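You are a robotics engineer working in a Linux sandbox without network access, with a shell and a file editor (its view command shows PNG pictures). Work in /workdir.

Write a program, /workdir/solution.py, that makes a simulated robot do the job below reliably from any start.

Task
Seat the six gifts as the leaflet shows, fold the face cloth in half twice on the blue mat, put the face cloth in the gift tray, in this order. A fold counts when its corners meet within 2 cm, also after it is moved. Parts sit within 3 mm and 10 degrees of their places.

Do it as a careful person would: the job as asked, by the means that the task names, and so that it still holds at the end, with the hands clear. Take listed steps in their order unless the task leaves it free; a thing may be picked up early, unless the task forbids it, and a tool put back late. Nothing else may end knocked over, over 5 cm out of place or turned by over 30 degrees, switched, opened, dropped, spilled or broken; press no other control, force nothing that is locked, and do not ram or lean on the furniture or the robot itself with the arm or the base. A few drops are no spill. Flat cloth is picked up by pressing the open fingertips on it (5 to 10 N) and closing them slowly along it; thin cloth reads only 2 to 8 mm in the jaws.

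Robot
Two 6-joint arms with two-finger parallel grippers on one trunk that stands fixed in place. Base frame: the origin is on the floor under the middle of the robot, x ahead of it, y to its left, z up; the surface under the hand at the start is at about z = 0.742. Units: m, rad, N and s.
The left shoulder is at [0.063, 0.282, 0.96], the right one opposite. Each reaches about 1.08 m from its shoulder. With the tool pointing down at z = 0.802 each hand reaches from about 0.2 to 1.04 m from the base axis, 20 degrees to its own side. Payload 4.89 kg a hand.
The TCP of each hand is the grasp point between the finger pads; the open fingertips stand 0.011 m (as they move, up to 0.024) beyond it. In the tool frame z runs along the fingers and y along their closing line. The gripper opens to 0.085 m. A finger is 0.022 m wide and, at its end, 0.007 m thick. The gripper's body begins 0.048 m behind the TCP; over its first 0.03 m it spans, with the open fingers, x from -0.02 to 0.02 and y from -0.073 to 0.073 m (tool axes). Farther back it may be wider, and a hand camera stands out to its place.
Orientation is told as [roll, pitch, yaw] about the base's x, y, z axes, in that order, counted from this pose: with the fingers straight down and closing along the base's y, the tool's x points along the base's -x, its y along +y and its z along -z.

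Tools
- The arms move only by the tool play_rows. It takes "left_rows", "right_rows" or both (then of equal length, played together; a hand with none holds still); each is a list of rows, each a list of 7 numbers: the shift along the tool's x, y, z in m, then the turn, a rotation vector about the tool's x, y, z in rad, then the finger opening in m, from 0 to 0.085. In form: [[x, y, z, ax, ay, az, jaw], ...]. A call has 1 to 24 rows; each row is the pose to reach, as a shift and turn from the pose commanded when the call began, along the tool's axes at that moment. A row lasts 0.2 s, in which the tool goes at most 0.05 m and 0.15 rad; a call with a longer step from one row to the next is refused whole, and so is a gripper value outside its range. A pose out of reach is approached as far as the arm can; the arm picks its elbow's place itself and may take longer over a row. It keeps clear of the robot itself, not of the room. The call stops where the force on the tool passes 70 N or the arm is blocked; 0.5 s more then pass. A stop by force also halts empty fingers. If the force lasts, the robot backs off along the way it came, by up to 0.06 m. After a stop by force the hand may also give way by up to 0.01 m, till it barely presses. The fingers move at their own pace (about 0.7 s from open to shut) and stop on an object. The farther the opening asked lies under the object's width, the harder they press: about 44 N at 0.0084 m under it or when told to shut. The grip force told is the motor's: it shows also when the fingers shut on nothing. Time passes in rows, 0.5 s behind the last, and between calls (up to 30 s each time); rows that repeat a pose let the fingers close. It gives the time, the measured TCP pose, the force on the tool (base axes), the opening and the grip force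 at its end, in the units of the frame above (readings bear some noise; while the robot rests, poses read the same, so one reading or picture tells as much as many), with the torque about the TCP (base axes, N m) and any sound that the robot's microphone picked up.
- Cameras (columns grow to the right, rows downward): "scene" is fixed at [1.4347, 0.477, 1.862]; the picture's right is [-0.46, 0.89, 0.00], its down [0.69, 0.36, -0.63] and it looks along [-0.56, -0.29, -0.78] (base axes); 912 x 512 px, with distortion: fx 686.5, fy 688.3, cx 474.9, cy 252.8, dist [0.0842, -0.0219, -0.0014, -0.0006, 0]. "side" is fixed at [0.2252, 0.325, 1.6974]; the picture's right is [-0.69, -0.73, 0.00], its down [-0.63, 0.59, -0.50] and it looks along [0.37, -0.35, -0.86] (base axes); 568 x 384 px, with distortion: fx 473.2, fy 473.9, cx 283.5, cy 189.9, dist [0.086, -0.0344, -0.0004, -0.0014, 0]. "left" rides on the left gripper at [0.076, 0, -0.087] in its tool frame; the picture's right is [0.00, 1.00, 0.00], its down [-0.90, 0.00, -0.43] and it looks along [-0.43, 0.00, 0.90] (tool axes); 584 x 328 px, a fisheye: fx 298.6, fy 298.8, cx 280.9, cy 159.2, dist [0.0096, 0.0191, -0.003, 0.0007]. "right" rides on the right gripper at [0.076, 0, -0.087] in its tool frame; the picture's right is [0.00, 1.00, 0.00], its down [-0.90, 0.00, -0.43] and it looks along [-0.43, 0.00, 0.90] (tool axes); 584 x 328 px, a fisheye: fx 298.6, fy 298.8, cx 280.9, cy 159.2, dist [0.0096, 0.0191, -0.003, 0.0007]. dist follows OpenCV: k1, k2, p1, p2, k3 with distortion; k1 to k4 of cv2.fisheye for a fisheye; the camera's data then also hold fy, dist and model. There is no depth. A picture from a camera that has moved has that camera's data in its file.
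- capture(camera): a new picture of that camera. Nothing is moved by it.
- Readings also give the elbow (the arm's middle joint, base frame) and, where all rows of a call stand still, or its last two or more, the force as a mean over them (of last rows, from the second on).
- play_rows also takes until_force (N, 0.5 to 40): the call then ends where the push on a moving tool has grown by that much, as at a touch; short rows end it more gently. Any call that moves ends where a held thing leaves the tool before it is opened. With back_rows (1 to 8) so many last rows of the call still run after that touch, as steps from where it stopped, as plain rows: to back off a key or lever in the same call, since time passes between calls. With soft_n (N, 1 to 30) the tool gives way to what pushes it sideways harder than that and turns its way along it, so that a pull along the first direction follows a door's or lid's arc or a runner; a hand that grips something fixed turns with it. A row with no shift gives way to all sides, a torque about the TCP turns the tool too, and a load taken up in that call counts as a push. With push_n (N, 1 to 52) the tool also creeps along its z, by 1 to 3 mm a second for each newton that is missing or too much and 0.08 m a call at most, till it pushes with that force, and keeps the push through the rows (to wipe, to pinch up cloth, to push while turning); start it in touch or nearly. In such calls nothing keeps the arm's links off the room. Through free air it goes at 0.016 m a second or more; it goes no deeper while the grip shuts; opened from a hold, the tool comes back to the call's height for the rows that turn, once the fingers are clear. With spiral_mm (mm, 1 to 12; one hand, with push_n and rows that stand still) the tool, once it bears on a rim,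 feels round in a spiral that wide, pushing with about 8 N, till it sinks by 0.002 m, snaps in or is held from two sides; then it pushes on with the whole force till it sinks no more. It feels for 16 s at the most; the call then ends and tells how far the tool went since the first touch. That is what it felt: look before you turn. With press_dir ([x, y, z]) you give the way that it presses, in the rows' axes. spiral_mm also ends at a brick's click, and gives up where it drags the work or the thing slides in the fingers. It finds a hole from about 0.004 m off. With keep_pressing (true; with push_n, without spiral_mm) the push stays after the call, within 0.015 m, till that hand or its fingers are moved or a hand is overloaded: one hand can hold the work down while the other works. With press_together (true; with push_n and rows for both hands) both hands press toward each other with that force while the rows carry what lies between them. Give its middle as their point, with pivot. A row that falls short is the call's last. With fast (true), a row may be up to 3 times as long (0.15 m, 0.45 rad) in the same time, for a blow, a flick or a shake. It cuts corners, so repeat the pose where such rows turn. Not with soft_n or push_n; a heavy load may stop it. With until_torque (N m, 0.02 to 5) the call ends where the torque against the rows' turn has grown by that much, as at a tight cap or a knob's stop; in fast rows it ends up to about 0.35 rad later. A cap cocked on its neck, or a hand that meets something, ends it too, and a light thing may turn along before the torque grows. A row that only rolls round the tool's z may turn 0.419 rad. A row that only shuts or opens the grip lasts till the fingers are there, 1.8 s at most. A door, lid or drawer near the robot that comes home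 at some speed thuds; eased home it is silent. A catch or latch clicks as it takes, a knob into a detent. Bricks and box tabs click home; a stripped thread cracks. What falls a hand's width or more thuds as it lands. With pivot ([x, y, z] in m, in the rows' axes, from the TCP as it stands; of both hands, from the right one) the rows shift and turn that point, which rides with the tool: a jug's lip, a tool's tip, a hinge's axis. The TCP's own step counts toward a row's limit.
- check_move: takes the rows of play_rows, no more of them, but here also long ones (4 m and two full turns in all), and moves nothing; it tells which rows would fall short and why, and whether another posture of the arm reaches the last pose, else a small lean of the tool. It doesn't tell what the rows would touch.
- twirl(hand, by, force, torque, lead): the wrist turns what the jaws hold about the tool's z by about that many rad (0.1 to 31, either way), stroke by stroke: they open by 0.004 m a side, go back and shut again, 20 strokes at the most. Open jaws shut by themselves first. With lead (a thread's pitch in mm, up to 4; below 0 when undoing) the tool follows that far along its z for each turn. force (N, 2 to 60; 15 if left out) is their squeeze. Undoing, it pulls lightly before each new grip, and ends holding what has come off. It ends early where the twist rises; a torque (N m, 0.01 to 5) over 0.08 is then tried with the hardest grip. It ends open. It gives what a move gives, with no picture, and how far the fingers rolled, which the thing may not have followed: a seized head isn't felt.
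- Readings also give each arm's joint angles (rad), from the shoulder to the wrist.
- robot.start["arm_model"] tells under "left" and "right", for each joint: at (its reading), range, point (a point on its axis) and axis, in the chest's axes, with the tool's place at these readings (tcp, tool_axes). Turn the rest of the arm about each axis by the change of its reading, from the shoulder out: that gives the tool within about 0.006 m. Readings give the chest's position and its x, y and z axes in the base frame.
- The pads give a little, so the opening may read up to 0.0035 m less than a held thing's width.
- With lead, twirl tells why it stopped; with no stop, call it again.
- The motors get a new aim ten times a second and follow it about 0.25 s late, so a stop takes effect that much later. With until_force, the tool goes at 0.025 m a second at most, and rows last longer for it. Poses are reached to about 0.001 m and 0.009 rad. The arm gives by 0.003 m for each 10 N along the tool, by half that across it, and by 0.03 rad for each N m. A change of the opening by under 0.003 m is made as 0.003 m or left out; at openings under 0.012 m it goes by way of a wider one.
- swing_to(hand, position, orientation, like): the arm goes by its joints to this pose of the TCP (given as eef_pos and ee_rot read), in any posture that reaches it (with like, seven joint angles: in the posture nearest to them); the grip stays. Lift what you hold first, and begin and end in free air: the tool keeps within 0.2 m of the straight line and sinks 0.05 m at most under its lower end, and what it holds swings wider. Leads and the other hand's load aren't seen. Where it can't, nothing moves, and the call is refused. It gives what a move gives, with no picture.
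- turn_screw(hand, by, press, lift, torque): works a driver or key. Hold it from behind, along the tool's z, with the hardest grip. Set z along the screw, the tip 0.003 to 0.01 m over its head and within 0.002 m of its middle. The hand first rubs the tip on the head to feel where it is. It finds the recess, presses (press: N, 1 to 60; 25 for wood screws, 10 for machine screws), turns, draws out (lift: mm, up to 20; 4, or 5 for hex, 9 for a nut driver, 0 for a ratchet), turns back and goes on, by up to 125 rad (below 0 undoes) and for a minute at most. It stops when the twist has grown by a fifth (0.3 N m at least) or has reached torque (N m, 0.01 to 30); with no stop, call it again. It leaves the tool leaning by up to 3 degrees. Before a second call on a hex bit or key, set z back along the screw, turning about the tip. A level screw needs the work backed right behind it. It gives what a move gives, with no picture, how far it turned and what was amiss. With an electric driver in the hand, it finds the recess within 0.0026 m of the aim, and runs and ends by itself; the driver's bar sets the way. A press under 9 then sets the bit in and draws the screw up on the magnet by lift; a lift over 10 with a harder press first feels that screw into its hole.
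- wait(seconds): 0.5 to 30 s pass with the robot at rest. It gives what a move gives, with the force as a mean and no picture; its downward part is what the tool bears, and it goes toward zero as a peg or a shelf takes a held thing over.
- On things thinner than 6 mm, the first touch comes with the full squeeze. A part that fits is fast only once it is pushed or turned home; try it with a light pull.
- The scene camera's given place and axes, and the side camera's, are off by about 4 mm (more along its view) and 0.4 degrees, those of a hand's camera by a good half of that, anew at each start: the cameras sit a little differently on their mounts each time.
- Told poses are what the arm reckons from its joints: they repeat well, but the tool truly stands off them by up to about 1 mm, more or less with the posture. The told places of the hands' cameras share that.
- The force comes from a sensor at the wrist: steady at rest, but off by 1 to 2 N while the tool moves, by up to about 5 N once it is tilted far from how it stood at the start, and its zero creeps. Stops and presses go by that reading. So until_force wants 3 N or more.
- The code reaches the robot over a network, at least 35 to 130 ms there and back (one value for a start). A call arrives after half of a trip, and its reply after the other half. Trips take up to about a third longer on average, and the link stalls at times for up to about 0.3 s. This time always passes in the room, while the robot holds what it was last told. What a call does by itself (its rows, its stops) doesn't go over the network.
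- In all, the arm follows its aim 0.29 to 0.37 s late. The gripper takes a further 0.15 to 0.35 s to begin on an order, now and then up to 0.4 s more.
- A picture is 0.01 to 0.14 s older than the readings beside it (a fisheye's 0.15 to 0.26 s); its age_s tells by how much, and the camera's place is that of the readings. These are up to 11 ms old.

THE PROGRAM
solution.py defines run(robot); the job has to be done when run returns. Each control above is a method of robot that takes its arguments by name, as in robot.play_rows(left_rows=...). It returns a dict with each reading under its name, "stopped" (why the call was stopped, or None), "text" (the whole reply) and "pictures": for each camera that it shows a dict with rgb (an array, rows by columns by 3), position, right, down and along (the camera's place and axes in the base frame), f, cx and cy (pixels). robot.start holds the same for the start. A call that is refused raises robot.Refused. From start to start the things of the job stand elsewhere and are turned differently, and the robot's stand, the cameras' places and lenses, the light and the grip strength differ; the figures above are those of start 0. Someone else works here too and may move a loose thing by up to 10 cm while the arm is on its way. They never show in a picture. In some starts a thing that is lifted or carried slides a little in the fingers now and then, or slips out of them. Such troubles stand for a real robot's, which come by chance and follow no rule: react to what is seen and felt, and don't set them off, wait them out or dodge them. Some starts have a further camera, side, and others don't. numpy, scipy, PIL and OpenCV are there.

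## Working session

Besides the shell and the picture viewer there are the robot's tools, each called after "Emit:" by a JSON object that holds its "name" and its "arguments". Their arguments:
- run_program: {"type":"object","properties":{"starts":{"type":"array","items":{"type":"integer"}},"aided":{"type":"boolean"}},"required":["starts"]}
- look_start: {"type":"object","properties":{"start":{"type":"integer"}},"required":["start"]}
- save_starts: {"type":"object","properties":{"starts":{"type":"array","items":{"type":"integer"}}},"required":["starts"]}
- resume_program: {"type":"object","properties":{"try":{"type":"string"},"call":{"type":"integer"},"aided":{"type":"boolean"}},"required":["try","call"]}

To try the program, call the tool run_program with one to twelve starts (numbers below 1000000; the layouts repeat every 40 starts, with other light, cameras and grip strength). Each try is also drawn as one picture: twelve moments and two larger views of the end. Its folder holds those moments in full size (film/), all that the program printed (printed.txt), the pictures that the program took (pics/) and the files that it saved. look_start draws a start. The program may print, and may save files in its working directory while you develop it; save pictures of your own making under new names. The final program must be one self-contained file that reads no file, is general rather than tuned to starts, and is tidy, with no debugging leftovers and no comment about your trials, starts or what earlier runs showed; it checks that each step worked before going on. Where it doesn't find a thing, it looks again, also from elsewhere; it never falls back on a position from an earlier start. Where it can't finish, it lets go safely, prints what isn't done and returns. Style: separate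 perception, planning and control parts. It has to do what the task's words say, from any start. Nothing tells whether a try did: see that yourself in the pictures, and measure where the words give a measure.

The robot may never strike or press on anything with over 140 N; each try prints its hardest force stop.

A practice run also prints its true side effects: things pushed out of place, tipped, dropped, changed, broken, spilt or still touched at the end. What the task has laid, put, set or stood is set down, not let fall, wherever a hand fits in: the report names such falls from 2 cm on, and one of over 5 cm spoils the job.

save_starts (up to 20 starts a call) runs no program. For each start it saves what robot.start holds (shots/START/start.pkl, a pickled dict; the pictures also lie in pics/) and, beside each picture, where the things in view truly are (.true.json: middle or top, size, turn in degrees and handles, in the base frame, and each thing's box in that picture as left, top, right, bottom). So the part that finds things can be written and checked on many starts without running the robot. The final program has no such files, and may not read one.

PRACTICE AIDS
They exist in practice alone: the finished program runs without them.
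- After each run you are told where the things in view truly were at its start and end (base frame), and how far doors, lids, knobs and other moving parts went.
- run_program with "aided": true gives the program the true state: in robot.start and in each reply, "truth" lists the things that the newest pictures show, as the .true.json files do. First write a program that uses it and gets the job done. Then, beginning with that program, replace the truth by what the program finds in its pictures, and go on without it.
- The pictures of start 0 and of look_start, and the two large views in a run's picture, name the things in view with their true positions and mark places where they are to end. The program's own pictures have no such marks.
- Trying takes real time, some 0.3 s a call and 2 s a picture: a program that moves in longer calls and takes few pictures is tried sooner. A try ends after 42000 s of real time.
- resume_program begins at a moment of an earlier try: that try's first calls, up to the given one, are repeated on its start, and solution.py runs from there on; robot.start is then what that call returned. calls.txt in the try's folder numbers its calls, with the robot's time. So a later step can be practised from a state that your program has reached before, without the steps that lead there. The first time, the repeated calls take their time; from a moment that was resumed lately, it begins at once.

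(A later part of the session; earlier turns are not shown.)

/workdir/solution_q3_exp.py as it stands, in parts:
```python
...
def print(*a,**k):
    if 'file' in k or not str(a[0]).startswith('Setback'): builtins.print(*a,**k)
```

```bash
cd /workdir; cat src/65_control_cloth.py
```

```text
class ClothHands:
    """Does strokes on the cloth."""

    def __init__(self, arms, eyes, bench):
        self.arms, self.eyes, self.bench = arms, eyes, bench

    def handle(self, plan, cloth, pace=0.03):
        """Carry out a plan; where it jams, the next one has to begin from other poses."""
        earlier, self.bench.jams = self.bench.jams, []
        if plan is None:
            raise Setback("no hand reaches the face cloth")
        try:
            self.do_strokes(plan, cloth, pace)
        except Jam:
            self.bench.jams = earlier + [{hand: poses[0] for hand, poses in plan.poses("take").items()}]
            raise

    def do_strokes(self, plan, cloth, pace):
        self.get_ready(plan, cloth)
        take = plan.poses("take")
        grips = {"pinch": self.pinch, "grope": self.grope, "scoop": self.scoop, "squeeze": self.scoop,
                 "touch": self.touch}
        for kind, grip in grips.items():
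            poses = {hand: take[hand] for hand, stroke in plan.strokes.items() if stroke.grip == kind}
            if poses:
                grip(poses)
        if all(stroke.lift for stroke in plan.strokes.values()):
            self.lead(plan.poses("lift"), pace)
            plan = self.pull_taut(plan) if len(take) == 2 else plan
        self.lead(plan.poses("lead"), pace)
        self.release(plan)

    def release(self, plan):
        """Open the fingers, slowly where squeezed layers could spring apart, and take them off the cloth."""
        leave = plan.poses("leave")
        if any(stroke.grip == "squeeze" for stroke in plan.strokes.values()):
            self.arms.play({hand: [poses[0]._replace(opening=opening)
                                   for opening in np.linspace(0.013, poses[0].opening, 16)] + poses[:1]
                            for hand, poses in leave.items()})
        else:
            self.arms.follow({hand: poses[:1] for hand, poses in leave.items()}, step=0.003, turn=0.05)
        self.arms.follow({hand: poses[1:] for hand, poses in leave.items()}, step=0.01)
        for hand in leave:
            self.arms.rise(hand, CLOTH_HOVER)

    def get_ready(self, plan, cloth):
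        """Bring the hands to the start of their strokes, and see that the cloth still lies as it did."""
        ways = plan.poses("take", "lift", "lead", "leave")
        goals = {hand: way[0] for hand, way in ways.items()}
        for hand in goals if len(goals) == 1 else ():
            self.arms.clear_way(hand, ways[hand])
        for hand in (*goals, *goals):
            if not self.arms.is_at(hand, goals[hand]):
                self.arms.travel(hand, goals[hand], berth=0.0)
        if not all(self.arms.is_at(*goal) for goal in goals.items()):
            raise Jam("the arms are in each other's way")
        hand = next(iter(goals))
        if not lies_as_before(self.eyes.view(hand), cloth.outline, goals[hand].position):
            raise Setback("the face cloth has moved")

    def pinch(self, take):
        """Press the open fingertips on the cloth and close them along it."""
        self.arms.follow({hand: [shifted(poses[1], UP * 0.02)] for hand, poses in take.items()}, step=0.02)
        self.arms.follow({hand: poses[1:2] for hand, poses in take.items()}, step=0.004, until_force=6)
        paths = {}
        for hand, poses in take.items():
            now, slide = self.arms.pose(hand), at_height(tips(poses[2]) - tips(poses[1]))
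            paths[hand] = [Pose(now.position + t * slide, now.axes, PINCH * (1 - t))
                           for t in np.clip(np.arange(-3, 8) / 6, 0, 1)]
        self.arms.play(paths, push_n=7)
        self.expect_cloth(take)

    def touch(self, take):
        self.arms.follow({hand: [shifted(poses[1], UP * 0.012)] for hand, poses in take.items()}, step=0.02)
        self.arms.follow({hand: poses[1:2] for hand, poses in take.items()}, step=0.003)

    def scoop(self, take):
        """Set the open fingertips down across a hem and close them along the cloth."""
        self.touch(take)
        self.close(take)

    def grope(self, take):
        """Scoop where it is not known how thick the cloth lies."""
        raised = {}
        for hand, poses in take.items():
            self.arms.move(hand, shifted(poses[1], UP * 0.025), step=0.02)
            touched = self.arms.move(hand, poses[1], step=0.004, until_force=10)
            rise = touched * (self.arms.pose(hand).position - poses[1].position) * UP
            raised[hand] = [shifted(pose, rise) for pose in poses]
        self.close(raised)

    def close(self, take):
        self.arms.play({hand: poses[2:] + poses[-1:] * 3 for hand, poses in take.items()})
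        self.expect_cloth(take)

    def expect_cloth(self, hands):
        if min(self.arms.width(hand) for hand in hands) < 0.002:
            raise Setback("the fingers did not get the face cloth")

    def lead(self, ways, pace):
        """Lead the cloth along; if it slips from one of two hands, the other still brings it down."""
        try:
            self.arms.follow(ways, step=pace)
        except Slip:
            hand = next(filter(self.arms.holds, ways), None)
            if hand is None:
                raise
            print(f"Setback: the face cloth has slipped from the {other_hand(hand)} hand.")
            passed = norm(np.array([pose.position for pose in ways[hand]]) - self.arms.pose(hand).position).argmin()
            self.arms.follow({hand: way[passed:] for hand, way in ways.items()}, step=pace)

    def pull_taut(self, plan):
        """Part the hands until the hem between them is straight; gives the plan for that width."""
        def apart(poses):
            return norm(np.subtract(*map(tips, poses)))

        ends = {hand: poses[:1] for hand, poses in plan.poses("lead").items()}
        limits = apart(self.arms.poses().values()), apart(sum(ends.values(), []))
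        try:
            if all(map(self.arms.holds, HANDS)):
                self.arms.follow(ends, step=0.0015, until_force=3.5)
        except Slip:
            print("Setback: the face cloth has slipped as its hem was pulled straight.")
        share = np.interp(apart(self.arms.poses().values()) - 0.008, limits, (0, 1))
        return plan._replace(strokes={hand: narrowed(stroke, share) for hand, stroke in plan.strokes.items()})


class ClothFolder:
    """Spreads the face cloth, folds it twice and lays it in the tray; it starts over if corners miss."""

    def __init__(self, arms, eyes, bench):
        self.arms, self.eyes, self.bench = arms, eyes, bench
        self.hands = ClothHands(arms, eyes, bench)
        self.random = np.random.default_rng(0)
        self.top_corners = []
        self.stowed = None

    def pack(self):
        for hand in HANDS:
            persist(self.arms, partial(self.eyes.calibrate, hand), 3, "the tray could not be measured")
        persist(self.arms, self.fold_and_stow, 10, "the face cloth could not be packed")

    def fold_and_stow(self):
        """Do what is left to do, and see that the cloth lies folded in the tray."""
        place, self.stowed = self.stowed, None
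        if place is None:
            cloth, plan = self.spread(*plan_workplaces(self.bench))
            cloth, strip, lower = self.fold_once(cloth, plan)
            cloth, stack = self.fold_again(cloth, strip, lower)
            place = self.stow(cloth, stack)
        self.stowed = self.check_stowed(place)

    def spread(self, workplaces, least):
        """Lay the cloth out until it is flat where it can be folded; gives it and the plan for that."""
        relaid, last = 0, None
        for count in range(20):
            try:
                cloth = self.eyes.find_cloth()
                cloth, self.top_corners = cloth._replace(corners=self.top_corners or cloth.corners), []
                quad = open_square(cloth)
                plan = None if quad is None else plan_relaying(self.bench, quad, workplaces)
                lenience = relaid if plan else 3
                if quad is not None and unevenness(cloth.outline, quad) < 0.009 + 0.003 * lenience:
                    folding = min((plan_folding(self.bench, np.roll(quad, k, 0)) for k in range(4)), key=slant)
                    if slant(folding) < least + 0.35 + 0.5 * lenience:
                        return cloth, folding
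                relaid += quad is not None
                plan = plan or plan_unfolding(self.bench, cloth, workplaces, last,
                                              lambda: self.random.normal(0, 0.02 * count))
                self.hands.handle(plan, cloth)
                self.bench.cloth, last = workplaces[0], plan
            except Setback as setback:
                self.arms.back_off(setback)
        raise Setback("the face cloth could not be spread out")

    def pat(self, cloth, stack, layers):
        plan = plan_pat(self.bench, stack, layers)
        if plan:
            self.hands.handle(plan, cloth)

    def align(self, cloth, quad, k, layers, goal):
        """Nudge the top layer's corner to a goal; gives the hems there."""
        hems = self.eyes.hems_at(quad, k, layers)
        for _ in range(3):
            miss = goal(hems) - hems.top
            plan = 0.007 < norm(miss) < 0.035 and plan_nudge(
                self.bench, hems.top + 0.038 * direction(bisector(quad, k)), 1.2 * miss, layers)
            if not plan:
                break
            self.hands.handle(plan, cloth, 0.004)
            hems = self.eyes.hems_at(quad, k, layers)
        return hems

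    def expect_meeting(self, quad, *piles):
        """Each pile holds the corners that are to meet at a corner of the quad, with the top one first."""
        gap = max(norm(a - b) for pile in piles for a, b in itertools.combinations(pile, 2))
        if gap > CORNER_GAP:
            self.top_corners = [Corner(pile[0], bisector(quad, k), np.pi / 4, 1.0, True)
                                for k, pile in enumerate(piles)]
            raise Setback(f"the corners of the face cloth lie {1000 * gap:.0f} mm apart")

    def fold_once(self, cloth, plan):
        """Gives the cloth, the strip that it has become, and both corners at the end that stays down."""
        bottoms = [self.eyes.hems_at(plan.strip, k, 1).outer for k in (0, 1)]
        self.hands.handle(plan.handling, cloth)
        cloth, strip = self.eyes.find_folded(plan.strip, 2)
        lead = LAYER_LEAD * unit(strip[1] - strip[0])
        piles = np.array([[self.align(cloth, strip, k, 2, lambda _: bottom + lead).top, bottom]
                          for k, bottom in enumerate(bottoms)])
        self.expect_meeting(strip, *piles)
        strip[:2] = piles.mean(1) - lead / 2
        return cloth, strip, piles[1]

    def fold_again(self, cloth, strip, lower):
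        """Gives the cloth and the stack that it has become."""
        self.hands.handle(best_hand(self.bench, second_fold_stroke(strip)), cloth)
        cloth, stack = self.eyes.find_folded(stack_of(strip), 4)
        self.pat(cloth, stack, 4)
        along, across = unit(stack[0] - stack[[3, 1]])
        goal = lower.mean(0) - along * ((lower[0] - lower[1]) @ along / 2 + 0.001) - CARRY_CREEP * across
        hems = self.align(cloth, stack, 0, 4, lambda _: goal)
        self.expect_meeting(stack, [hems.top, hems.outer, *lower])
        return cloth, stack + hems.outer - stack[0]

    def stow(self, cloth, stack):
        """Gives where the corners of the stack should then be."""
        persist(self.arms, partial(self.eyes.view_insert, HANDS, 0.0, 0.25), 3, "the tray could not be measured")
        plan = plan_stowing(self.bench, stack)
        self.hands.handle(plan and plan.handling, cloth, 0.012)
        self.bench.cloth = plan.place
        return plan.place

    def check_stowed(self, place):
        """Gives the corners of the stack, once it is seen inside the compartment with its folds kept."""
        cloth, stack = self.eyes.find_folded(place, IN_TRAY)
        if self.bench.part_distance(COMPARTMENT, cloth.outline).max() > 0.006:
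            raise Setback("the face cloth does not lie inside its compartment")
        self.pat(cloth, stack, IN_TRAY)
        hems = self.eyes.hems_at(stack, 0, IN_TRAY)
        lower = self.eyes.lower_corners(hems.outer, bisector(stack, 0))
        self.expect_meeting(stack, [hems.top, *hems.jutting, *lower])
        return stack
```

View /workdir/runs/074_start770/film.png

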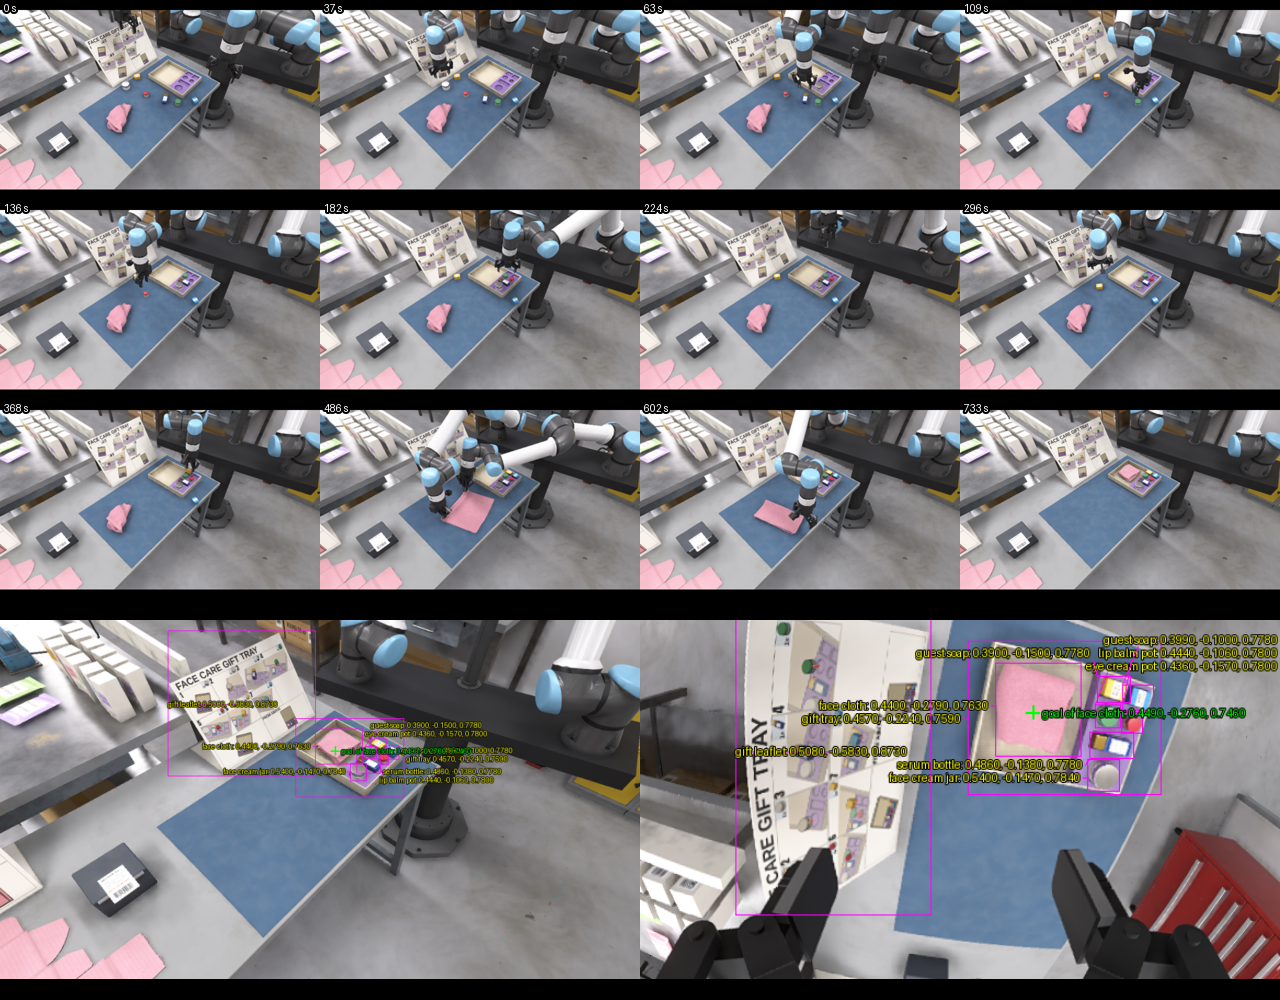

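```bash
cd /workdir && grep -n -i -E "truth|open\(|pickle|imread|imwrite|np\.(load|save)|debug|TODO|start [0-9]|run [0-9]" solution.py; python -c "import solution; print(callable(solution.run))"; cmp solution.py runs/074_start795/solution.py && echo "same as last run"; for d in runs/074_start*; do echo "== $d"; sort $d/printed.txt | uniq -c | sort -rn; done
```

```text
1999:    def _open(self, hand):
True
same as last run
== runs/074_start755
      1 Setback: stopped in row 19 (left hand): the held thing left the tool; the commanded pose is now the measured one.
      1 Done: the six gifts are seated, and the face cloth lies folded twice in the tray.
== runs/074_start760
      1 Setback: the serum bottle is not in the fingers.
      1 Setback: the fingers did not get the face cloth.
      1 Setback: the face cloth has slipped from the right hand.
      1 Done: the six gifts are seated, and the face cloth lies folded twice in the tray.
== runs/074_start761
      1 Done: the six gifts are seated, and the face cloth lies folded twice in the tray.
== runs/074_start763
      1 Setback: the sea salt soap is not in the fingers.
      1 Setback: the corners of the face cloth lie 18 mm apart.
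      1 Done: the six gifts are seated, and the face cloth lies folded twice in the tray.
== runs/074_start766
      1 Setback: a finger met something.
      1 Done: the six gifts are seated, and the face cloth lies folded twice in the tray.
== runs/074_start767
      1 Setback: stopped in row 12 (right hand): the held thing left the tool; the commanded pose is now the measured one.
      1 Setback: a finger met something.
      1 Done: the six gifts are seated, and the face cloth lies folded twice in the tray.
== runs/074_start768
      2 Setback: the corners of the face cloth lie 21 mm apart.
      1 Setback: the corners of the face cloth lie 24 mm apart.
      1 Setback: the corners of the face cloth lie 18 mm apart.
      1 Setback: a fold went wrong.
      1 Done: the six gifts are seated, and the face cloth lies folded twice in the tray.
== runs/074_start769
      1 Done: the six gifts are seated, and the face cloth lies folded twice in the tray.
== runs/074_start770
      1 Setback: no hand can take the honey soap.
      1 Done: the six gifts are seated, and the face cloth lies folded twice in the tray.
== runs/074_start771
      1 Setback: the serum bottle did not go into its pocket.
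      1 Done: the six gifts are seated, and the face cloth lies folded twice in the tray.
== runs/074_start773
      1 Setback: stopped in row 10 (left hand): the held thing left the tool; the commanded pose is now the measured one.
      1 Done: the six gifts are seated, and the face cloth lies folded twice in the tray.
== runs/074_start795
      3 Setback: the corners of the face cloth lie 19 mm apart.
      1 Setback: stopped in row 5 (left hand): the held thing left the tool; the commanded pose is now the measured one.
      1 Done: the six gifts are seated, and the face cloth lies folded twice in the tray.
```

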